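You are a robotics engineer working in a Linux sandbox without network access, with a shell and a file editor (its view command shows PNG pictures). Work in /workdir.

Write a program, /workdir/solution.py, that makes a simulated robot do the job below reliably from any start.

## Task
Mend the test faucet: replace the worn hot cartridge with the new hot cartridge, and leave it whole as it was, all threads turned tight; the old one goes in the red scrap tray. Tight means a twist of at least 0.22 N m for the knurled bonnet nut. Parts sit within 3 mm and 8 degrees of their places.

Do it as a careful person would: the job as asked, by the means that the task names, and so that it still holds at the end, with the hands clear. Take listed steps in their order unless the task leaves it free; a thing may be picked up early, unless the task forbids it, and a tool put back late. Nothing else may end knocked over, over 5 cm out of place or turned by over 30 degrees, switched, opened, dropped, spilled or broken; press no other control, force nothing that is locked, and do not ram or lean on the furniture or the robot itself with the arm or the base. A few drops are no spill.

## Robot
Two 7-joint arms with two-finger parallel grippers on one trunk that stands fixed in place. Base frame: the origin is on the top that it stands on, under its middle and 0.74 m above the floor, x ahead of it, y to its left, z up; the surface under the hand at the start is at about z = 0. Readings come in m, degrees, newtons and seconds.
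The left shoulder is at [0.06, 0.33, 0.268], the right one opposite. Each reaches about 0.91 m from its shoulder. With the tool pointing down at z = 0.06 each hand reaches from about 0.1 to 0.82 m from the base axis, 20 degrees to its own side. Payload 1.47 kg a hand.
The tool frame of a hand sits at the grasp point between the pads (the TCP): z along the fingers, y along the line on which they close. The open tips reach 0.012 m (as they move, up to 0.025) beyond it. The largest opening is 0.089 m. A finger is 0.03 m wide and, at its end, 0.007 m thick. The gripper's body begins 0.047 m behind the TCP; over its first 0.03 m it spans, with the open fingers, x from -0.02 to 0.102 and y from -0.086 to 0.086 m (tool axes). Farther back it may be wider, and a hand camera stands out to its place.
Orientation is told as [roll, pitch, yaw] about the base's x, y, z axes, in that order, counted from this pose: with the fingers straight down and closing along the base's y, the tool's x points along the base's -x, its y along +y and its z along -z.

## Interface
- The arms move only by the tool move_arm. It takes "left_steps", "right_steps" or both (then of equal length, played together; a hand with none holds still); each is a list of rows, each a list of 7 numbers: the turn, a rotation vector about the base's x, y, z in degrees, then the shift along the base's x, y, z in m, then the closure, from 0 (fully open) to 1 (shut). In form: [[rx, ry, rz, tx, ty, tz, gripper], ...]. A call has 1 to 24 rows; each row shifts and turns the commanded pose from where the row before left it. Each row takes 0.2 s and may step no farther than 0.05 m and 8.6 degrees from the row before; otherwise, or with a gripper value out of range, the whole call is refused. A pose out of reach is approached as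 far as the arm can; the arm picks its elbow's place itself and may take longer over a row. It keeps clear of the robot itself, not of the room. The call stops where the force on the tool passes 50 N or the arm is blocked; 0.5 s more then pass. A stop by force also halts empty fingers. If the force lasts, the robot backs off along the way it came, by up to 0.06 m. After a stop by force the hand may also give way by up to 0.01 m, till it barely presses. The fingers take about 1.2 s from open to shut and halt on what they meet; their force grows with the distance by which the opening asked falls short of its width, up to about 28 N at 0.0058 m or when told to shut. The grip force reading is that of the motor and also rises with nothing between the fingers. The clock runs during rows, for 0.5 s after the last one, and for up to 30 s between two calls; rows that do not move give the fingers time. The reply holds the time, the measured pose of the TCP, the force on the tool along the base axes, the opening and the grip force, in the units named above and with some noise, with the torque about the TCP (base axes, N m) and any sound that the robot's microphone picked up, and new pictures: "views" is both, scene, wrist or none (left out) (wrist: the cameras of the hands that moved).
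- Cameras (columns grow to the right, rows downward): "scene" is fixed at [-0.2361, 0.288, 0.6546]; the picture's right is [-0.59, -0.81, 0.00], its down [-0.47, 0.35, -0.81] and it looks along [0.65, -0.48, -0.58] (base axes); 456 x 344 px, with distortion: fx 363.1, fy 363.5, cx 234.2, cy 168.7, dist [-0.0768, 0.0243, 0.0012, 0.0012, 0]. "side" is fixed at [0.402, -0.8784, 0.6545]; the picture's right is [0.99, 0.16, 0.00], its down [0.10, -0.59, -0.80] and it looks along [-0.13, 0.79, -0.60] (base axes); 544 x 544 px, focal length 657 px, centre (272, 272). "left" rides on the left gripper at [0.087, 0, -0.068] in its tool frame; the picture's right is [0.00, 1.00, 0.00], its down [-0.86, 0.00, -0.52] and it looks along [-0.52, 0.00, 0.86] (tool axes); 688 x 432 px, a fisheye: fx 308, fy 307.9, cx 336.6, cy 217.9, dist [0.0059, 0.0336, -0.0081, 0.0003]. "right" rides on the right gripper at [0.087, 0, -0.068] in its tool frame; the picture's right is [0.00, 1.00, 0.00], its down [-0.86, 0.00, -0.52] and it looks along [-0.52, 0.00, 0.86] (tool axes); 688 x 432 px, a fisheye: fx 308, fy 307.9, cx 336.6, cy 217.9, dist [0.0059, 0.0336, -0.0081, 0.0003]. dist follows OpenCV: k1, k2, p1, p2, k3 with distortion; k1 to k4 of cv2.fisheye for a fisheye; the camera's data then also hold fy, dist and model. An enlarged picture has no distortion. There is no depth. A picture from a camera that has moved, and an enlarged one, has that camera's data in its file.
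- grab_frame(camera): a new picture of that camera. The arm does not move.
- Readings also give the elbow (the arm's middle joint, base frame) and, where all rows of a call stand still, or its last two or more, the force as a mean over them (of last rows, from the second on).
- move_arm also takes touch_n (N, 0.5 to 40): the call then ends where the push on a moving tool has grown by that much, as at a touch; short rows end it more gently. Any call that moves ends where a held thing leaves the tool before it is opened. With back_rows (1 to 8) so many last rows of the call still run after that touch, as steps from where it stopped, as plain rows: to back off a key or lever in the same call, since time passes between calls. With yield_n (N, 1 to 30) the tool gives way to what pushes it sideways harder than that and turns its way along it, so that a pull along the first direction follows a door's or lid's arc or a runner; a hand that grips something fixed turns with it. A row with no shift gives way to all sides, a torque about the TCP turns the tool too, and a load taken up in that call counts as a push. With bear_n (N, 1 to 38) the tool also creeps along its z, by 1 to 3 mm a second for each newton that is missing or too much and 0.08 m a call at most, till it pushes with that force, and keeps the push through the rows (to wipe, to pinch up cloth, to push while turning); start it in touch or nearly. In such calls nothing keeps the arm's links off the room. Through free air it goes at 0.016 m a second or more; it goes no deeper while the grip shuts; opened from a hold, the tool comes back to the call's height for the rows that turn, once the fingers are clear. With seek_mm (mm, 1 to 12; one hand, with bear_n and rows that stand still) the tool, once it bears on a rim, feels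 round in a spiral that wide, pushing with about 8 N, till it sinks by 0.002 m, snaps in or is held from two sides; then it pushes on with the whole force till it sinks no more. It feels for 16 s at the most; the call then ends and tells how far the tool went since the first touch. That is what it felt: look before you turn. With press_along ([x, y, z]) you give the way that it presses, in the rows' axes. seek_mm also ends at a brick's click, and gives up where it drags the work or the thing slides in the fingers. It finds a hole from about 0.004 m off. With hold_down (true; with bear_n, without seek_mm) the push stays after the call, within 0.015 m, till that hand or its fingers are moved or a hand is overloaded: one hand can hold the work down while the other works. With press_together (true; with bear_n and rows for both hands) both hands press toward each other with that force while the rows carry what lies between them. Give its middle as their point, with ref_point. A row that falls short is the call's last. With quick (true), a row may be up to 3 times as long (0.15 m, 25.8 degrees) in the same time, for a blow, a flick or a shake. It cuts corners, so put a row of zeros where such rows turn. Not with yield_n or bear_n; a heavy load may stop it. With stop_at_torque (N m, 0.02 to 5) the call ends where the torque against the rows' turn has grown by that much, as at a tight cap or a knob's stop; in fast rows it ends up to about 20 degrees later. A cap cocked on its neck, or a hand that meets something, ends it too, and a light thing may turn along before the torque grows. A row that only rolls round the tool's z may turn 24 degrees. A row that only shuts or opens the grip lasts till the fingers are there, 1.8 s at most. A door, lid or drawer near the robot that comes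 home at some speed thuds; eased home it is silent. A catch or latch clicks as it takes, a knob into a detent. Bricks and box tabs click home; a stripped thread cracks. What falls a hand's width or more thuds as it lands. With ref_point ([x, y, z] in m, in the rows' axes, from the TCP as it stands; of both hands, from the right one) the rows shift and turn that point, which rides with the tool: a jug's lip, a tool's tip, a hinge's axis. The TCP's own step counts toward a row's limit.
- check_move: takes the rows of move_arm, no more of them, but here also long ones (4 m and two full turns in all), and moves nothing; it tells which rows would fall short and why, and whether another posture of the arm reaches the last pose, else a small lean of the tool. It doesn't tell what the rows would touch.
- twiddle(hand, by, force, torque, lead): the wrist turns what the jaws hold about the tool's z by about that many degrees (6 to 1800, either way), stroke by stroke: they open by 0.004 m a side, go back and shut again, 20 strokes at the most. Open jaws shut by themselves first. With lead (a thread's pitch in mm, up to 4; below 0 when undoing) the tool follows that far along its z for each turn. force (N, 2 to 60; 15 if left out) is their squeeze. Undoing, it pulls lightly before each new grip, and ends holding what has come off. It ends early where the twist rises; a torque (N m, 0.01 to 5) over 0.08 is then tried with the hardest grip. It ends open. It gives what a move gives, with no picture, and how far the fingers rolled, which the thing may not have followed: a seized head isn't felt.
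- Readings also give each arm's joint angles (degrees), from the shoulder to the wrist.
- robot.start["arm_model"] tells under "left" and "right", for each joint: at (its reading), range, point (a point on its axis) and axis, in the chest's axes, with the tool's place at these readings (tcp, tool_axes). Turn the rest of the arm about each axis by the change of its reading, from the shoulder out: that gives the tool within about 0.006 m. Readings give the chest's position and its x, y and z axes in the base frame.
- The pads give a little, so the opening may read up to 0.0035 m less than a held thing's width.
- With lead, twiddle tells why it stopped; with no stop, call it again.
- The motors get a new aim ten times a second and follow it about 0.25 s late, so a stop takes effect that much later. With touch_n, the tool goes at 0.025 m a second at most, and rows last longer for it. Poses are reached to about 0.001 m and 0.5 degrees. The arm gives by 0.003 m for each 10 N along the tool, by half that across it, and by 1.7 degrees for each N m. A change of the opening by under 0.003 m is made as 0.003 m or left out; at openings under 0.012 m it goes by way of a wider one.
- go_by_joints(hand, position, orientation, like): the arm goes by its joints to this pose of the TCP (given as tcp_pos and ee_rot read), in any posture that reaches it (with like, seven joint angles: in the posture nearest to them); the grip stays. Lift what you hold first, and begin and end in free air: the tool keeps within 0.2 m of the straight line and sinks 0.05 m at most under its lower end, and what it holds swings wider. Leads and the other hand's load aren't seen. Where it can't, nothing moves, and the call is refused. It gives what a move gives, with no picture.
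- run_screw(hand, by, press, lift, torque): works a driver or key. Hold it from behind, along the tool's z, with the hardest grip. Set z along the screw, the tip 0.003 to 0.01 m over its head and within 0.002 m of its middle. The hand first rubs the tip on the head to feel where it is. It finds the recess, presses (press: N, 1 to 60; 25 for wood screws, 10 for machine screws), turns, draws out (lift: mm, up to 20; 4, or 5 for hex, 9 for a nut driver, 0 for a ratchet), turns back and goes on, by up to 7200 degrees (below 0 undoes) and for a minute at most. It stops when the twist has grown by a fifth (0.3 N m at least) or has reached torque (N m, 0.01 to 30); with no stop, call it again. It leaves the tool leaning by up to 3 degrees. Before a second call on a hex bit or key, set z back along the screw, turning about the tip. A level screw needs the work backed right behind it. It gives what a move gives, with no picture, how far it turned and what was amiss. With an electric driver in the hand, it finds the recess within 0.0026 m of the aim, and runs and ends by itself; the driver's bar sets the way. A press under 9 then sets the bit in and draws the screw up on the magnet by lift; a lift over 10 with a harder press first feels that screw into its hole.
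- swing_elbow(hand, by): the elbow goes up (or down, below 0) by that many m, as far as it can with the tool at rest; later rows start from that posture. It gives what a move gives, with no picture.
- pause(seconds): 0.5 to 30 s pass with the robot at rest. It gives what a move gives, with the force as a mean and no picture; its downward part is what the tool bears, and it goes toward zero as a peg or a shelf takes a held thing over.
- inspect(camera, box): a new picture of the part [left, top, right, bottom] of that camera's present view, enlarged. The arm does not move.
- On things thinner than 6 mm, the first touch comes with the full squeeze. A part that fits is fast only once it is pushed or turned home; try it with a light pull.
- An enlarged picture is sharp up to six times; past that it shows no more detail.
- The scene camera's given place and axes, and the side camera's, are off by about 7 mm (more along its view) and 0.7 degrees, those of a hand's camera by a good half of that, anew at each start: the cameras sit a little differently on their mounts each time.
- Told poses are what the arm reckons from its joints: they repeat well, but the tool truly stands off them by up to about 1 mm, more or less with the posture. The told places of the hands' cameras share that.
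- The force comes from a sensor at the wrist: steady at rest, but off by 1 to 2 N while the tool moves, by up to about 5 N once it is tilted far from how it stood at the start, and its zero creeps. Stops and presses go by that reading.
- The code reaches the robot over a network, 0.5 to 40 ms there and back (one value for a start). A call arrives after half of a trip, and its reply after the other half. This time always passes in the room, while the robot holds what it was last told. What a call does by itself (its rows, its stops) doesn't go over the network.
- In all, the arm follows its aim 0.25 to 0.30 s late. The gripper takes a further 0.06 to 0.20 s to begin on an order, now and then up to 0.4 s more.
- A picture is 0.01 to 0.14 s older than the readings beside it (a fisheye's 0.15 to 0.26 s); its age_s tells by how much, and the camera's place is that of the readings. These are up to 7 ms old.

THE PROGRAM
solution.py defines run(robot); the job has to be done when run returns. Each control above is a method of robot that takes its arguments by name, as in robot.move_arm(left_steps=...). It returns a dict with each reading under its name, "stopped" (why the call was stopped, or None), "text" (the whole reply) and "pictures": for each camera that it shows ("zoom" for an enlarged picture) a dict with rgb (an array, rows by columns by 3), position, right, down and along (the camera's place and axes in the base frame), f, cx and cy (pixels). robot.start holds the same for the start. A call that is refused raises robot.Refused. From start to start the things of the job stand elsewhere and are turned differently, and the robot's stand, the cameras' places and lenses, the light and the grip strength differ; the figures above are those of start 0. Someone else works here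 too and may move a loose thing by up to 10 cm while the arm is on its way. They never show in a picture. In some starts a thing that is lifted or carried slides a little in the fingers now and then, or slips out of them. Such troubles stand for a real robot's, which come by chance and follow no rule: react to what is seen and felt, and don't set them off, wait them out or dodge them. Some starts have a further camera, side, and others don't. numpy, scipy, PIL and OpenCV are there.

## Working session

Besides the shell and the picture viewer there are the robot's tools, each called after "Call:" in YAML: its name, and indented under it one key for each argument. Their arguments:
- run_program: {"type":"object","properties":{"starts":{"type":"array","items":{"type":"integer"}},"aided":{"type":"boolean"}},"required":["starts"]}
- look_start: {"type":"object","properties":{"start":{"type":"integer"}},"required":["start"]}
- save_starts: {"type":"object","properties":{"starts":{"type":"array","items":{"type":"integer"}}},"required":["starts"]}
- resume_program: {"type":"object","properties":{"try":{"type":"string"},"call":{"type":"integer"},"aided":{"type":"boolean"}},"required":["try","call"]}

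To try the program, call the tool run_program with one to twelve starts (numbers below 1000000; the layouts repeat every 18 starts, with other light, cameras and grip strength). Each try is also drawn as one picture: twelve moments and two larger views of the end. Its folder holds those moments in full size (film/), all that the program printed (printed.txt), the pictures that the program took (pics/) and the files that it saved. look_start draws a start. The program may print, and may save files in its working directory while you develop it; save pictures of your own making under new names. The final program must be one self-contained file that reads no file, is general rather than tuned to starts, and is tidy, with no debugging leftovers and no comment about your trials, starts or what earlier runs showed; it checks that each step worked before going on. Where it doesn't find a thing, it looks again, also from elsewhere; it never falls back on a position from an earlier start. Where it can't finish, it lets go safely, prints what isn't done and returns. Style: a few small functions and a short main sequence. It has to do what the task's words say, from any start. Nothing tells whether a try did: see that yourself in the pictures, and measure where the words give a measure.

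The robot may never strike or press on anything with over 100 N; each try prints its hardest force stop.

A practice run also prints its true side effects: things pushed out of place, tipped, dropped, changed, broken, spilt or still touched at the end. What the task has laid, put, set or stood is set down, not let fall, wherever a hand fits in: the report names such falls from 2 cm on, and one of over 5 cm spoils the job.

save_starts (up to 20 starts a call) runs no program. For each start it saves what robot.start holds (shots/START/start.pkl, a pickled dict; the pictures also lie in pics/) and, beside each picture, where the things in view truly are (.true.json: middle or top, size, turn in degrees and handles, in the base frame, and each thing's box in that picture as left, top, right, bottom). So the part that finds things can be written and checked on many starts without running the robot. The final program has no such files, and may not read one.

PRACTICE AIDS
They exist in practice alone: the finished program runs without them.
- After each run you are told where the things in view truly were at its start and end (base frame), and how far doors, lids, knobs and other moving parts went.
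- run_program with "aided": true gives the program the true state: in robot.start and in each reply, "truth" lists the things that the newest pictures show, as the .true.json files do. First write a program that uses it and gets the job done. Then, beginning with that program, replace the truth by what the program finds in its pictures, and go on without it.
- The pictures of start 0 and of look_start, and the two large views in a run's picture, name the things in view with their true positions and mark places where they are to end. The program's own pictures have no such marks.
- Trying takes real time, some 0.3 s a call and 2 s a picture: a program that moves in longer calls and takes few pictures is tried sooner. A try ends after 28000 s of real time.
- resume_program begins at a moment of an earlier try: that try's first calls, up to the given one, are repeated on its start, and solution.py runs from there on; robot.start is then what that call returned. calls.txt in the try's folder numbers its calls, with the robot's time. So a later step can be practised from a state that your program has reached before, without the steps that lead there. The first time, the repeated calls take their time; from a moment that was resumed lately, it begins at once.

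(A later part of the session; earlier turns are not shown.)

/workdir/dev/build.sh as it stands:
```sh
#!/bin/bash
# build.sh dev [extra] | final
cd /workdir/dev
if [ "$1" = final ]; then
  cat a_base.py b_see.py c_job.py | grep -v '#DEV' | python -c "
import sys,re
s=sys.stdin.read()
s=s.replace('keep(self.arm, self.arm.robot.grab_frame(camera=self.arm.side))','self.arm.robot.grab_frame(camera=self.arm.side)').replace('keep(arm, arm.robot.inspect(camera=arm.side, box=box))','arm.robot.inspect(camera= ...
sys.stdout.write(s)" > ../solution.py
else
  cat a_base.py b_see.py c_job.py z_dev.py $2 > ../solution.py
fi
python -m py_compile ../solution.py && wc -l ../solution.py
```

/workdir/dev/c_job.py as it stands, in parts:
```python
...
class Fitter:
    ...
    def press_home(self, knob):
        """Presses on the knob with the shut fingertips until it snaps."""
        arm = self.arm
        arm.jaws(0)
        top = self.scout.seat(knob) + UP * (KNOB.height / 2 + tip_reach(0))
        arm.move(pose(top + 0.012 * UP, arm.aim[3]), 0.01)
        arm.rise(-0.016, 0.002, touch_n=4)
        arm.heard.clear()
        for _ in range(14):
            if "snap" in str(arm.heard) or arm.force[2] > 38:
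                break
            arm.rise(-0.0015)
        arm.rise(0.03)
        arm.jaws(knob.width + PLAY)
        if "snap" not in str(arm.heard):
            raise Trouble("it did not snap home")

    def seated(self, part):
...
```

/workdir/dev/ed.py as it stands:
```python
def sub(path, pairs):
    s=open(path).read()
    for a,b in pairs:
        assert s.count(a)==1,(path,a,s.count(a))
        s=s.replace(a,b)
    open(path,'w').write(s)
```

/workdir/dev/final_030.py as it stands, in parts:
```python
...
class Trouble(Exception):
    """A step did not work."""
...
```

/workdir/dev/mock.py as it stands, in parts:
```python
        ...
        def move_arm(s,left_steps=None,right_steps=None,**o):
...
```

```bash
cd /workdir; awk '/STEP fit the knob/{p=1} p' runs/033_start326/log.txt | cut -c1-200 | tail -16; tail -2 runs/035_start415/calls.txt runs/035_start414/calls.txt 2>/dev/null || true; tail -n 1 runs/035_start415/calls.txt; tail -n 1 runs/035_start414/calls.txt; cat > solution.py <<'E'
def show(tag, r):
    print(tag, r["right_tcp_pos"], "F", r["right_wrist_force"], r["right_width"], r["stopped"], [l for l in r["text"].split("\n") if l.startswith("heard")])
def run(robot):
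    show("start", robot.start)
    g = 1 - 0.0605 / 0.089
    dz = (0.104 - robot.start["right_tcp_pos"][2]) / 12
    show("down", robot.move_arm(right_steps=[[0, 0, 0, 0, 0, dz, g]] * 12 + [[0, 0, 0, 0, 0, 0, g]] * 2))
    show("grip", robot.move_arm(right_steps=[[0, 0, 0, 0, 0, 0, 1]] * 2))
    for k in range(10):
        show("pull %d" % (k + 1), robot.move_arm(right_steps=[[0, 0, 0, 0, 0, 0.001, 1], [0, 0, 0, 0, 0, 0, 1], [0, 0, 0, 0, 0, 0, 1]]))
E
```

```text
  l t=418.3 [0.4521, 0.2128, 0.1445, -135.5, 0.2] F [-0.5, 0.0, 0.5] T [0.0, -0.09, 0.01] w 0.0 j [14, -5, 3, 137, 0, 48, 61] 
  l t=420.4 [0.4518, 0.2128, 0.1337, -135.5, 0.1] F [-1.2, 0.3, 1.5] T [-0.02, -0.08, 0.0] w 0.0 j [14, -4, 3, 138, 0, 46, 61] ['stopped in row 8 (left hand): TOUCH']
  l t=421.2 [0.4518, 0.2128, 0.1336, -135.5, 0.2] F [-1.2, 0.2, 2.9] T [-0.03, -0.06, 0.0] w 0.0 j [14, -4, 3, 138, 0, 46, 61] 
  l t=421.9 [0.4519, 0.2127, 0.1335, -135.5, 0.1] F [-3.4, 0.8, 7.1] T [-0.02, -0.02, 0.0] w 0.0 j [14, -4, 3, 138, 0, 46, 61] 
  l t=422.6 [0.452, 0.2127, 0.1335, -135.5, 0.1] F [-4.6, 1.2, 9.5] T [0.0, 0.04, 0.0] w 0.0 j [14, -4, 3, 138, 0, 46, 61] 
  l t=423.4 [0.4522, 0.2126, 0.1334, -135.5, 0.1] F [-6.4, 1.7, 13.4] T [0.02, 0.12, 0.0] w 0.0 j [14, -4, 3, 138, 0, 46, 61] 
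  l t=424.1 [0.4523, 0.2125, 0.1333, -135.4998, 0.1] F [-7.4, 2.1, 15.6] T [0.02, 0.16, 0.0] w 0.0 j [14, -4, 3, 138, 0, 46, 61] 
  l t=424.9 [0.4525, 0.2124, 0.1333, -135.5, -0.0] F [-7.4, 1.0, 17.0] T [-0.01, 0.18, 0.0] w 0.0 j [14, -4, 3, 138, 0, 46, 61] 
  l t=425.6 [0.4525, 0.2126, 0.1325, -135.6002, 0.1] F [-9.6, 1.3, 20.1] T [0.02, 0.17, -0.01] w 0.0 j [14, -4, 3, 138, 0, 45, 61] ['heard: snap']
  l t=426.5 [0.4516, 0.2133, 0.1527, -135.5003, 0.2] F [-0.6, 0.0, 0.2] T [0.01, -0.11, 0.0] w 0.0 j [14, -6, 3, 137, 0, 49, 61] ['heard: pop']
  l t=428.3 [0.4521, 0.2129, 0.1534, -135.5, 0.2] F [-0.6, 0.1, 0.2] T [-0.01, -0.1, -0.01] w 0.0608 j [14, -6, 3, 136, 0, 49, 61] ['heard: snap']
  l t=429.2 [0.454, 0.2114, 0.181, -134.9, -0.2] F [-0.5, 0.0, 0.2] T [0.0, -0.09, 0.0] w 0.0608 j [14, -8, 3, 134, 1, 54, 61] 
  l t=430.2 [0.4539, 0.2114, 0.1807, -135.0, -0.2] F [-0.5, 0.2, 0.3] T [-0.04, -0.08, 0.0] w 0.0608 j [14, -8, 3, 134, 1, 54, 61] 
PIC 28 ['zoom']
FIT knob score 0.59 [ 0.3  0.2 90.8] axis [-0.  0.  1.] mark was -135 None
  l t=431.7 [0.4528, 0.2115, 0.25, -135.0, -0.2] F [-0.7, 0.2, 0.3] T [-0.02, -0.11, 0.0] w 0.0608 j [13, -12, 3, 126, 1, 66, 61] 
344 483.2 s move_arm
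329 508.5 s move_arm
```

Call:
resume_program:
  try: "035_start415"
  call: 344

```text
start 415: the program ran to its end; ended at 501 s after 12 calls; force stops 0; side effects: faucet hot knob is still touched; picture: runs/036_start415/film.png
truly, at the start (base frame, m): hot cartridge middle [0.257, 0.077, 0.028], turned 86.0 degrees; trim sleeve middle [0.212, -0.042, 0.048], turned -45.0 degrees; trim sleeve middle [0.354, -0.184, 0.048], turned -45.0 degrees; hot knob middle [0.212, -0.042, 0.092], turned -45.0 degrees; cold knob middle [0.354, -0.184, 0.092], turned -45.0 degrees; red scrap tray top [0.439, -0.353, 0.004], turned -45.0 degrees; leaflet middle [0.526, 0.006, 0.133], turned -42.0 degrees; red scrap tray middle [0.439, -0.353, 0.011], turned -45.0 degrees
truly, at the end (base frame, m): hot cartridge middle [0.212, -0.043, 0.062], turned 135.0 degrees; trim sleeve middle [0.211, -0.043, 0.048], turned -42.0 degrees; cold cartridge middle [0.354, -0.184, 0.062], turned -45.0 degrees; trim sleeve middle [0.354, -0.184, 0.048], turned -45.0 degrees; hot knob middle [0.212, -0.044, 0.1], turned -48.0 degrees; cold knob middle [0.354, -0.184, 0.092], turned -45.0 degrees; worn hot cartridge middle [0.438, -0.355, 0.032], turned -90.0 degrees; red scrap tray top [0.439, -0.353, 0.004], turned -45.0 degrees; leaflet middle [0.526, 0.006, 0.133], turned -42.0 degrees; red scrap tray middle [0.439, -0.353, 0.011], turned -45.0 degrees
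start [0.2118, -0.0423, 0.25] F [0.2, -0.2, 0.2] 0.0608 None []
down [0.2106, -0.0424, 0.1036] F [0.0, -0.4, 0.5] 0.0608 None []
grip [0.2112, -0.0421, 0.104] F [0.2, -0.2, 0.7] 0.0456 None []
pull 1 [0.2112, -0.0421, 0.104] F [1.2, 1.5, -2.7] 0.0456 None []
pull 2 [0.2112, -0.0421, 0.104] F [1.6, 2.4, -5.5] 0.0456 None []
pull 3 [0.2112, -0.0421, 0.104] F [2.4, 3.6, -8.2] 0.0456 None []
pull 4 [0.2113, -0.0416, 0.1081] F [-1.0, 2.0, 0.2] 0.0456 None ['heard: pop']
pull 5 [0.2113, -0.0417, 0.108] F [-1.0, 2.1, -0.1] 0.0456 None []
pull 6 [0.2112, -0.0426, 0.1093] F [0.2, 0.3, 0.0] 0.0456 None []
pull 7 [0.2111, -0.0428, 0.1102] F [0.3, -0.3, -0.2] 0.0456 None []
pull 8 [0.2112, -0.0426, 0.1117] F [0.2, -0.4, -0.1] 0.0456 None []
pull 9 [0.2112, -0.0427, 0.1129] F [0.3, -0.5, -0.3] 0.0456 None []
pull 10 [0.2112, -0.0425, 0.1136] F [0.1, -0.5, 0.0] 0.0456 None []
```

Call:
resume_program:
  try: "035_start414"
  call: 329

```text
start 414: the program ran to its end; ended at 526 s after 12 calls; force stops 0; side effects: faucet hot knob is still touched; picture: runs/037_start414/film.png
truly, at the start (base frame, m): hot cartridge middle [0.15, 0.081, 0.028], turned 33.0 degrees; trim sleeve middle [0.283, -0.042, 0.048], turned -45.0 degrees; trim sleeve middle [0.424, -0.184, 0.048], turned -45.0 degrees; hot knob middle [0.283, -0.042, 0.092], turned -45.0 degrees; cold knob middle [0.424, -0.184, 0.092], turned -45.0 degrees; red scrap tray top [0.509, -0.353, 0.004], turned -45.0 degrees; leaflet middle [0.53, 0.108, 0.133], turned -51.0 degrees; red scrap tray middle [0.509, -0.353, 0.011], turned -45.0 degrees
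truly, at the end (base frame, m): hot cartridge middle [0.283, -0.043, 0.062], turned 135.0 degrees; trim sleeve middle [0.283, -0.044, 0.048], turned -48.0 degrees; cold cartridge middle [0.424, -0.184, 0.062], turned -45.0 degrees; trim sleeve middle [0.424, -0.184, 0.048], turned -45.0 degrees; hot knob middle [0.283, -0.043, 0.102], turned -45.0 degrees; cold knob middle [0.424, -0.184, 0.092], turned -45.0 degrees; worn hot cartridge middle [0.51, -0.353, 0.032], turned -91.0 degrees; red scrap tray top [0.509, -0.353, 0.004], turned -45.0 degrees; leaflet middle [0.53, 0.108, 0.133], turned -51.0 degrees; red scrap tray middle [0.509, -0.353, 0.011], turned -45.0 degrees; faucet grease tin middle [0.184, 0.495, 0.02], turned -45.0 degrees
start [0.2838, -0.0445, 0.2508] F [0.0, -0.3, -0.5] 0.0604 None []
down [0.2836, -0.0444, 0.1036] F [0.1, -0.5, -0.4] 0.0604 None []
grip [0.2843, -0.0436, 0.104] F [0.8, 2.5, -0.2] 0.0456 None []
pull 1 [0.2843, -0.0437, 0.104] F [1.7, 3.6, -0.3] 0.0456 None []
pull 2 [0.2843, -0.0437, 0.104] F [2.5, 4.3, -2.8] 0.0456 None []
pull 3 [0.2843, -0.0437, 0.1041] F [2.6, 4.3, -3.0] 0.0456 None []
pull 4 [0.2843, -0.0437, 0.1041] F [3.4, 5.3, -5.4] 0.0456 None []
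pull 5 [0.2843, -0.0437, 0.1041] F [4.2, 6.2, -7.8] 0.0456 None []
pull 6 [0.2841, -0.0443, 0.1096] F [-0.1, -0.4, -0.8] 0.0456 None ['heard: pop']
pull 7 [0.2839, -0.0443, 0.1107] F [0.0, -0.3, -0.9] 0.0456 None []
pull 8 [0.2842, -0.0443, 0.1113] F [0.0, -0.3, -0.8] 0.0456 None []
pull 9 [0.2842, -0.0443, 0.1121] F [0.2, -0.3, -0.9] 0.0456 None []
pull 10 [0.2841, -0.0442, 0.1137] F [0.0, -0.4, -0.9] 0.0456 None []
```

```bash
cd /workdir/dev; python - <<'E'
from ed import sub
sub('c_job.py',[('''        if "snap" not in str(arm.heard):
            raise Trouble("it did not snap home")
''','''        if "snap" not in str(arm.heard).split("pop")[-1]:
            raise Trouble("it did not snap home and stay there")
''')])
E
./build.sh final; cd ..; md5sum solution.py; awk 'length>120' solution.py | wc -l; grep -n -E "#DEV|say\(|keep\(|WHY|truth|open\(|traceback" solution.py; python -m pyflakes solution.py 2>&1 | head; diff dev/final_030.py solution.py; cp solution.py dev/final_038.py
```

```text
1313 ../solution.py
32c76f3324c7cd11cfbe479792993044  solution.py
0
python3.13: No module named pyflakes
507,510c507,513
< def find_tray(views):
<     """The frame of the red tray, from the view that shows it most nearly at its size; None if none does."""
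<     xs, ys = np.arange(-0.2, 1.0, 0.003), np.arange(-0.9, 0.9, 0.003)
<     points, found = grid(xs, ys, [0.018]), []
---
> def find_tray(views, faucet):
>     """The frame of the red tray, from the view that shows it most nearly whole and at its size; None if none does.
> 
>     Brass and wood are reddish too, but only a true red is short of green as well.
>     """
>     steps = np.arange(-0.6, 0.6, 0.003)
>     points, found = faucet.origin + grid(steps, steps, [0.018]), []
512,513c515,517
<         tint = view.tint(points, 0)
<         red = np.uint8(tint > np.median(tint[view.shows(points)]) + 0.5).reshape(len(xs), len(ys))
---
>         tints = np.array([view.tint(points, 0), view.tint(points, 1)])
>         tints -= np.median(tints[:, view.shows(points)], 1, keepdims=True)
>         red = np.uint8((tints[0] > 0.3) & (tints[1] < -0.13)).reshape(len(steps), -1)
518c522,524
<             found.append((np.hypot(max(a, b) - 0.12, min(a, b) - 0.09), Frame(middle, yaw if a > b else yaw + 90)))
---
>             hidden = max(0, 1 - len(patch) * 0.003 ** 2 / (a * b))
>             miss = np.hypot(max(a, b) - 0.127, min(a, b) - 0.095) + 0.04 * hidden
>             found.append((miss, Frame(middle, yaw if a > b else yaw + 90)))
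786c792
<             tray = find_tray(views)
---
>             tray = find_tray(views, self.room.faucet)
795,796c801,803
<         self.arm.travel([(500 * high + abs(tilt), [backed(pose(self.room.tray.origin, yaw, tilt), high)])
<                          for high, yaw, tilt in stands])
---
>         with contextlib.suppress(NoWay):
>             self.arm.travel([(500 * high + abs(tilt), [backed(pose(self.room.tray.origin, yaw, tilt), high)])
>                              for high, yaw, tilt in stands])
1094,1099c1101,1102
<             if nut.middle[2] - self.scout.seat(nut)[2] > 0.003:
<                 arm.rise(0.003, 0.0015)
<                 arm.stay(3)
<                 if arm.force[2] > -3:
<                     return
<                 arm.rise(-0.003)
---
>             if nut.middle[2] - self.scout.seat(nut)[2] > 0.003 and self.follows_pull():
>                 return
1104a1108,1117
>     def follows_pull(self):
>         """Whether the gripped part comes up with a light pull; if it does not, the hand goes back."""
>         arm, start, low = self.arm, self.arm.aim, self.arm.pose[2]
>         arm.rise(0.003, 0.0015)
>         arm.stay(3)
>         if arm.pose[2] - low > 0.0015 and not arm.rise(0.008, 0.002, touch_n=10):
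>             return True
>         arm.move(start, 0.004)
>         return False
> 
1242a1256
>                     print(f"The {nut.name} is tight, at {twists[-1]:.2f} N m.")
1261,1262c1275,1276
<         if "snap" not in str(arm.heard):
<             raise Trouble("it did not snap home")
---
>         if "snap" not in str(arm.heard).split("pop")[-1]:
>             raise Trouble("it did not snap home and stay there")
```

Call:
run_program:
  starts: [500,501,502,503,504,505,506,507,508,509,510,511]

```text
start 500: the program ran to its end; ended at 481 s after 336 calls; force stops 0; side effects: none; picture: runs/038_start500/film.png
truly, at the start (base frame, m): hot cartridge middle [0.109, 0.105, 0.028], turned -9.0 degrees; trim sleeve middle [0.283, -0.042, 0.048], turned -45.0 degrees; trim sleeve middle [0.424, -0.184, 0.048], turned -45.0 degrees; hot knob middle [0.283, -0.042, 0.092], turned -45.0 degrees; cold knob middle [0.424, -0.184, 0.092], turned -45.0 degrees; red scrap tray top [0.509, -0.353, 0.004], turned -45.0 degrees; leaflet middle [0.469, 0.048, 0.133], turned -32.0 degrees; red scrap tray middle [0.509, -0.353, 0.011], turned -45.0 degrees
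truly, at the end (base frame, m): hot cartridge middle [0.283, -0.043, 0.062], turned -45.0 degrees; trim sleeve middle [0.283, -0.042, 0.048], turned -45.0 degrees; trim sleeve middle [0.424, -0.184, 0.048], turned -45.0 degrees; hot knob middle [0.283, -0.042, 0.092], turned -44.0 degrees; cold knob middle [0.424, -0.184, 0.092], turned -45.0 degrees; worn hot cartridge middle [0.511, -0.353, 0.032], turned -90.0 degrees; red scrap tray top [0.509, -0.353, 0.004], turned -45.0 degrees; leaflet middle [0.469, 0.048, 0.133], turned -32.0 degrees; faucet grease tin middle [0.184, 0.495, 0.02], turned -45.0 degrees
The bonnet nut is tight, at 0.50 N m.
The faucet is mended.

start 501: the program ran to its end; ended at 470 s after 321 calls; force stops 0; side effects: none; picture: runs/038_start501/film.png
truly, at the start (base frame, m): hot cartridge middle [0.17, 0.039, 0.028], turned -58.0 degrees; trim sleeve middle [0.283, -0.042, 0.048], turned -45.0 degrees; trim sleeve middle [0.424, -0.184, 0.048], turned -45.0 degrees; hot knob middle [0.283, -0.042, 0.092], turned -45.0 degrees; cold knob middle [0.424, -0.184, 0.092], turned -45.0 degrees; red scrap tray top [0.28, -0.215, 0.004], turned -180.0 degrees; leaflet middle [0.477, 0.06, 0.133], turned -48.0 degrees; red scrap tray middle [0.28, -0.215, 0.011], turned -180.0 degrees
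truly, at the end (base frame, m): hot cartridge middle [0.283, -0.042, 0.062], turned -46.0 degrees; trim sleeve middle [0.282, -0.043, 0.048], turned -45.0 degrees; trim sleeve middle [0.424, -0.184, 0.048], turned -45.0 degrees; hot knob middle [0.283, -0.042, 0.092], turned -45.0 degrees; cold knob middle [0.424, -0.184, 0.092], turned -45.0 degrees; worn hot cartridge middle [0.278, -0.22, 0.032], turned -59.0 degrees; red scrap tray top [0.28, -0.215, 0.004], turned -180.0 degrees; leaflet middle [0.477, 0.06, 0.133], turned -48.0 degrees; red scrap tray middle [0.28, -0.215, 0.011], turned -180.0 degrees; faucet grease tin middle [0.184, 0.495, 0.02], turned -45.0 degrees
The bonnet nut is tight, at 0.48 N m.
The faucet is mended.

start 502: the program ran to its end; ended at 521 s after 365 calls; force stops 0; side effects: none; picture: runs/038_start502/film.png
truly, at the start (base frame, m): hot cartridge middle [0.288, 0.195, 0.028], turned -102.0 degrees; trim sleeve middle [0.453, 0.212, 0.048], turned -135.0 degrees; trim sleeve middle [0.311, 0.071, 0.048], turned -135.0 degrees; hot knob middle [0.453, 0.212, 0.092], turned -135.0 degrees; cold knob middle [0.311, 0.071, 0.092], turned -135.0 degrees; red scrap tray top [0.141, -0.014, 0.004], turned -135.0 degrees; leaflet middle [0.624, 0.024, 0.133], turned -139.0 degrees
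truly, at the end (base frame, m): hot cartridge middle [0.452, 0.212, 0.062], turned 45.0 degrees; trim sleeve middle [0.453, 0.212, 0.048], turned -135.0 degrees; trim sleeve middle [0.311, 0.071, 0.048], turned -135.0 degrees; hot knob middle [0.453, 0.212, 0.092], turned -135.0 degrees; cold knob middle [0.311, 0.071, 0.092], turned -135.0 degrees; worn hot cartridge middle [0.142, -0.015, 0.032], turned -150.0 degrees; red scrap tray top [0.141, -0.014, 0.004], turned -135.0 degrees; leaflet middle [0.624, 0.024, 0.133], turned -139.0 degrees
The bonnet nut is tight, at 0.45 N m.
The faucet is mended.

start 503: the program ran to its end; ended at 469 s after 319 calls; force stops 0; side effects: none; picture: runs/038_start503/film.png
truly, at the start (base frame, m): hot cartridge middle [0.567, 0.265, 0.028], turned -26.0 degrees; trim sleeve middle [0.453, 0.212, 0.048], turned -135.0 degrees; trim sleeve middle [0.311, 0.071, 0.048], turned -135.0 degrees; hot knob middle [0.453, 0.212, 0.092], turned -135.0 degrees; cold knob middle [0.311, 0.071, 0.092], turned -135.0 degrees; red scrap tray top [0.141, -0.014, 0.004], turned -135.0 degrees; leaflet middle [0.598, 0.035, 0.133], turned -139.0 degrees
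truly, at the end (base frame, m): hot cartridge middle [0.452, 0.212, 0.062], turned 45.0 degrees; trim sleeve middle [0.453, 0.213, 0.048], turned -135.0 degrees; trim sleeve middle [0.311, 0.071, 0.048], turned -135.0 degrees; hot knob middle [0.452, 0.212, 0.092], turned -135.0 degrees; cold knob middle [0.311, 0.071, 0.092], turned -135.0 degrees; worn hot cartridge middle [0.142, -0.013, 0.032], turned -150.0 degrees; red scrap tray top [0.141, -0.014, 0.004], turned -135.0 degrees; leaflet middle [0.598, 0.035, 0.133], turned -139.0 degrees
The bonnet nut is tight, at 0.46 N m.
The faucet is mended.

start 504: the program ran to its end; ended at 468 s after 313 calls; force stops 0; side effects: none; picture: runs/038_start504/film.png
truly, at the start (base frame, m): hot cartridge middle [0.15, 0.081, 0.028], turned 33.0 degrees; trim sleeve middle [0.283, -0.042, 0.048], turned -45.0 degrees; trim sleeve middle [0.424, -0.184, 0.048], turned -45.0 degrees; hot knob middle [0.283, -0.042, 0.092], turned -45.0 degrees; cold knob middle [0.424, -0.184, 0.092], turned -45.0 degrees; red scrap tray top [0.509, -0.353, 0.004], turned -45.0 degrees; leaflet middle [0.53, 0.108, 0.133], turned -51.0 degrees
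truly, at the end (base frame, m): hot cartridge middle [0.283, -0.043, 0.062], turned 135.0 degrees; trim sleeve middle [0.282, -0.042, 0.048], turned -45.0 degrees; trim sleeve middle [0.424, -0.184, 0.048], turned -45.0 degrees; hot knob middle [0.283, -0.042, 0.092], turned -45.0 degrees; cold knob middle [0.424, -0.184, 0.092], turned -45.0 degrees; worn hot cartridge middle [0.509, -0.352, 0.032], turned -90.0 degrees; red scrap tray top [0.509, -0.353, 0.004], turned -45.0 degrees; leaflet middle [0.53, 0.108, 0.133], turned -51.0 degrees
The bonnet nut is tight, at 0.40 N m.
The faucet is mended.

start 505: the program ran to its end; ended at 498 s after 317 calls; force stops 0; side effects: none; picture: runs/038_start505/film.png
truly, at the start (base frame, m): hot cartridge middle [0.257, 0.077, 0.028], turned 86.0 degrees; trim sleeve middle [0.212, -0.042, 0.048], turned -45.0 degrees; trim sleeve middle [0.354, -0.184, 0.048], turned -45.0 degrees; hot knob middle [0.212, -0.042, 0.092], turned -45.0 degrees; cold knob middle [0.354, -0.184, 0.092], turned -45.0 degrees; red scrap tray top [0.439, -0.353, 0.004], turned -45.0 degrees; leaflet middle [0.526, 0.006, 0.133], turned -42.0 degrees
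truly, at the end (base frame, m): hot cartridge middle [0.213, -0.042, 0.062], turned 135.0 degrees; trim sleeve middle [0.212, -0.042, 0.048], turned -45.0 degrees; trim sleeve middle [0.354, -0.184, 0.048], turned -45.0 degrees; hot knob middle [0.212, -0.042, 0.092], turned -44.0 degrees; cold knob middle [0.354, -0.184, 0.092], turned -45.0 degrees; worn hot cartridge middle [0.439, -0.352, 0.032], turned -90.0 degrees; red scrap tray top [0.439, -0.353, 0.004], turned -45.0 degrees; leaflet middle [0.526, 0.006, 0.133], turned -42.0 degrees
The bonnet nut is tight, at 0.50 N m.
The faucet is mended.

start 506: the program ran to its end; ended at 439 s after 310 calls; force stops 0; side effects: none; picture: runs/038_start506/film.png
truly, at the start (base frame, m): hot cartridge middle [0.564, 0.25, 0.028], turned 35.0 degrees; trim sleeve middle [0.453, 0.212, 0.048], turned -135.0 degrees; trim sleeve middle [0.311, 0.071, 0.048], turned -135.0 degrees; hot knob middle [0.453, 0.212, 0.092], turned -135.0 degrees; cold knob middle [0.311, 0.071, 0.092], turned -135.0 degrees; red scrap tray top [0.141, -0.014, 0.004], turned -135.0 degrees; leaflet middle [0.561, 0.006, 0.133], turned -131.0 degrees; red scrap tray middle [0.141, -0.014, 0.011], turned -135.0 degrees
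truly, at the end (base frame, m): hot cartridge middle [0.452, 0.212, 0.062], turned 45.0 degrees; trim sleeve middle [0.452, 0.213, 0.048], turned -135.0 degrees; trim sleeve middle [0.311, 0.071, 0.048], turned -135.0 degrees; hot knob middle [0.452, 0.212, 0.092], turned -136.0 degrees; cold knob middle [0.311, 0.071, 0.092], turned -135.0 degrees; worn hot cartridge middle [0.14, -0.014, 0.032], turned -150.0 degrees; red scrap tray top [0.141, -0.014, 0.004], turned -135.0 degrees; leaflet middle [0.561, 0.006, 0.133], turned -131.0 degrees
The bonnet nut is tight, at 0.44 N m.
The faucet is mended.

start 507: the program ran to its end; ended at 483 s after 325 calls; force stops 0; side effects: none; picture: runs/038_start507/film.png
truly, at the start (base frame, m): hot cartridge middle [0.244, 0.082, 0.028], turned 55.0 degrees; trim sleeve middle [0.283, -0.042, 0.048], turned -45.0 degrees; trim sleeve middle [0.424, -0.184, 0.048], turned -45.0 degrees; hot knob middle [0.283, -0.042, 0.092], turned -45.0 degrees; cold knob middle [0.424, -0.184, 0.092], turned -45.0 degrees; red scrap tray top [0.509, -0.353, 0.004], turned -45.0 degrees; leaflet middle [0.5, 0.022, 0.133], turned -44.0 degrees
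truly, at the end (base frame, m): hot cartridge middle [0.283, -0.042, 0.062], turned 136.0 degrees; trim sleeve middle [0.282, -0.043, 0.048], turned -46.0 degrees; trim sleeve middle [0.424, -0.184, 0.048], turned -45.0 degrees; hot knob middle [0.283, -0.042, 0.092], turned -45.0 degrees; cold knob middle [0.424, -0.184, 0.092], turned -45.0 degrees; worn hot cartridge middle [0.508, -0.353, 0.032], turned -90.0 degrees; red scrap tray top [0.509, -0.353, 0.004], turned -45.0 degrees; leaflet middle [0.5, 0.022, 0.133], turned -44.0 degrees; faucet grease tin middle [0.184, 0.495, 0.02], turned -45.0 degrees
The bonnet nut is tight, at 0.48 N m.
The faucet is mended.

start 508: the program ran to its end; ended at 522 s after 512 calls; force stops 0; side effects: none; picture: runs/038_start508/film.png
truly, at the start (base frame, m): hot cartridge middle [0.158, -0.249, 0.028], turned -60.0 degrees; trim sleeve middle [0.212, 0.028, 0.048], turned -45.0 degrees; trim sleeve middle [0.354, -0.113, 0.048], turned -45.0 degrees; hot knob middle [0.212, 0.028, 0.092], turned -45.0 degrees; cold knob middle [0.354, -0.113, 0.092], turned -45.0 degrees; red scrap tray top [0.439, -0.283, 0.004], turned -45.0 degrees; leaflet middle [0.516, -0.023, 0.133], turned -43.0 degrees; red scrap tray middle [0.439, -0.283, 0.011], turned -45.0 degrees
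truly, at the end (base frame, m): hot cartridge middle [0.212, 0.029, 0.062], turned 134.0 degrees; trim sleeve middle [0.212, 0.028, 0.048], turned -45.0 degrees; trim sleeve middle [0.354, -0.113, 0.048], turned -45.0 degrees; hot knob middle [0.212, 0.028, 0.092], turned -47.0 degrees; cold knob middle [0.354, -0.113, 0.092], turned -45.0 degrees; worn hot cartridge middle [0.438, -0.281, 0.032], turned -60.0 degrees; red scrap tray top [0.439, -0.283, 0.004], turned -45.0 degrees; leaflet middle [0.516, -0.023, 0.133], turned -43.0 degrees
The bonnet nut is tight, at 0.48 N m.
The faucet is mended.

start 509: the program ran to its end; ended at 525 s after 360 calls; force stops 0; side effects: none; picture: runs/038_start509/film.png
truly, at the start (base frame, m): hot cartridge middle [0.031, -0.184, 0.028], turned 68.0 degrees; trim sleeve middle [0.27, -0.13, 0.048], turned -90.0 degrees; trim sleeve middle [0.27, -0.33, 0.048], turned -90.0 degrees; hot knob middle [0.27, -0.13, 0.092], turned -90.0 degrees; cold knob middle [0.27, -0.33, 0.092], turned -90.0 degrees; red scrap tray top [0.21, -0.51, 0.004], turned -90.0 degrees; leaflet middle [0.5, -0.362, 0.133], turned -94.0 degrees
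truly, at the end (base frame, m): hot cartridge middle [0.27, -0.13, 0.062], turned 89.0 degrees; trim sleeve middle [0.271, -0.131, 0.048], turned -90.0 degrees; trim sleeve middle [0.27, -0.33, 0.048], turned -90.0 degrees; hot knob middle [0.27, -0.13, 0.092], turned -90.0 degrees; cold knob middle [0.27, -0.33, 0.092], turned -90.0 degrees; worn hot cartridge middle [0.212, -0.511, 0.032], turned -150.0 degrees; red scrap tray top [0.21, -0.51, 0.004], turned -90.0 degrees; leaflet middle [0.5, -0.362, 0.133], turned -94.0 degrees
The bonnet nut is tight, at 0.43 N m.
The faucet is mended.

start 510: the program ran to its end; ended at 448 s after 305 calls; force stops 0; side effects: none; picture: runs/038_start510/film.png
truly, at the start (base frame, m): hot cartridge middle [0.175, 0.115, 0.028], turned 110.0 degrees; trim sleeve middle [0.247, -0.007, 0.048], turned -45.0 degrees; trim sleeve middle [0.389, -0.148, 0.048], turned -45.0 degrees; hot knob middle [0.247, -0.007, 0.092], turned -45.0 degrees; cold knob middle [0.389, -0.148, 0.092], turned -45.0 degrees; red scrap tray top [0.474, -0.318, 0.004], turned -45.0 degrees; leaflet middle [0.526, 0.109, 0.133], turned -52.0 degrees; red scrap tray middle [0.474, -0.318, 0.011], turned -45.0 degrees
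truly, at the end (base frame, m): hot cartridge middle [0.248, -0.007, 0.062], turned 135.0 degrees; trim sleeve middle [0.248, -0.007, 0.048], turned -45.0 degrees; trim sleeve middle [0.389, -0.148, 0.048], turned -45.0 degrees; hot knob middle [0.248, -0.007, 0.092], turned -45.0 degrees; cold knob middle [0.389, -0.148, 0.092], turned -45.0 degrees; worn hot cartridge middle [0.475, -0.319, 0.032], turned -90.0 degrees; red scrap tray top [0.474, -0.318, 0.004], turned -45.0 degrees; leaflet middle [0.526, 0.109, 0.133], turned -52.0 degrees
The bonnet nut is tight, at 0.37 N m.
The faucet is mended.

start 511: the program ran to its end; ended at 496 s after 349 calls; force stops 0; side effects: none; picture: runs/038_start511/film.png
truly, at the start (base frame, m): hot cartridge middle [0.088, -0.22, 0.028], turned 66.0 degrees; trim sleeve middle [0.27, -0.13, 0.048], turned -90.0 degrees; trim sleeve middle [0.27, -0.33, 0.048], turned -90.0 degrees; hot knob middle [0.27, -0.13, 0.092], turned -90.0 degrees; cold knob middle [0.27, -0.33, 0.092], turned -90.0 degrees; red scrap tray top [0.21, -0.51, 0.004], turned -90.0 degrees; leaflet middle [0.472, -0.332, 0.133], turned -95.0 degrees; red scrap tray middle [0.21, -0.51, 0.011], turned -90.0 degrees
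truly, at the end (base frame, m): hot cartridge middle [0.27, -0.13, 0.062], turned 90.0 degrees; trim sleeve middle [0.27, -0.129, 0.048], turned -90.0 degrees; trim sleeve middle [0.27, -0.33, 0.048], turned -90.0 degrees; hot knob middle [0.27, -0.13, 0.092], turned -90.0 degrees; cold knob middle [0.27, -0.33, 0.092], turned -90.0 degrees; worn hot cartridge middle [0.211, -0.511, 0.032], turned -150.0 degrees; red scrap tray top [0.21, -0.51, 0.004], turned -90.0 degrees; leaflet middle [0.472, -0.332, 0.133], turned -95.0 degrees
The bonnet nut is tight, at 0.52 N m.
The faucet is mended.
```

```bash
cd /workdir; python - <<'E'
import cv2,numpy as np
t=[]
for s in range(500,512):
    im=cv2.imread(f'runs/038_start{s}/film.png')[600:,640:]
    im=cv2.resize(im,None,fx=0.68,fy=0.68,interpolation=cv2.INTER_AREA); cv2.putText(im,str(s),(5,20),0,0.7,(0,255,0),2); t.append(im)
cv2.imwrite('/tmp/end038.png',np.vstack([np.hstack(t[i:i+3]) for i in range(0,12,3)]))
E
```

```text
(no output)
```

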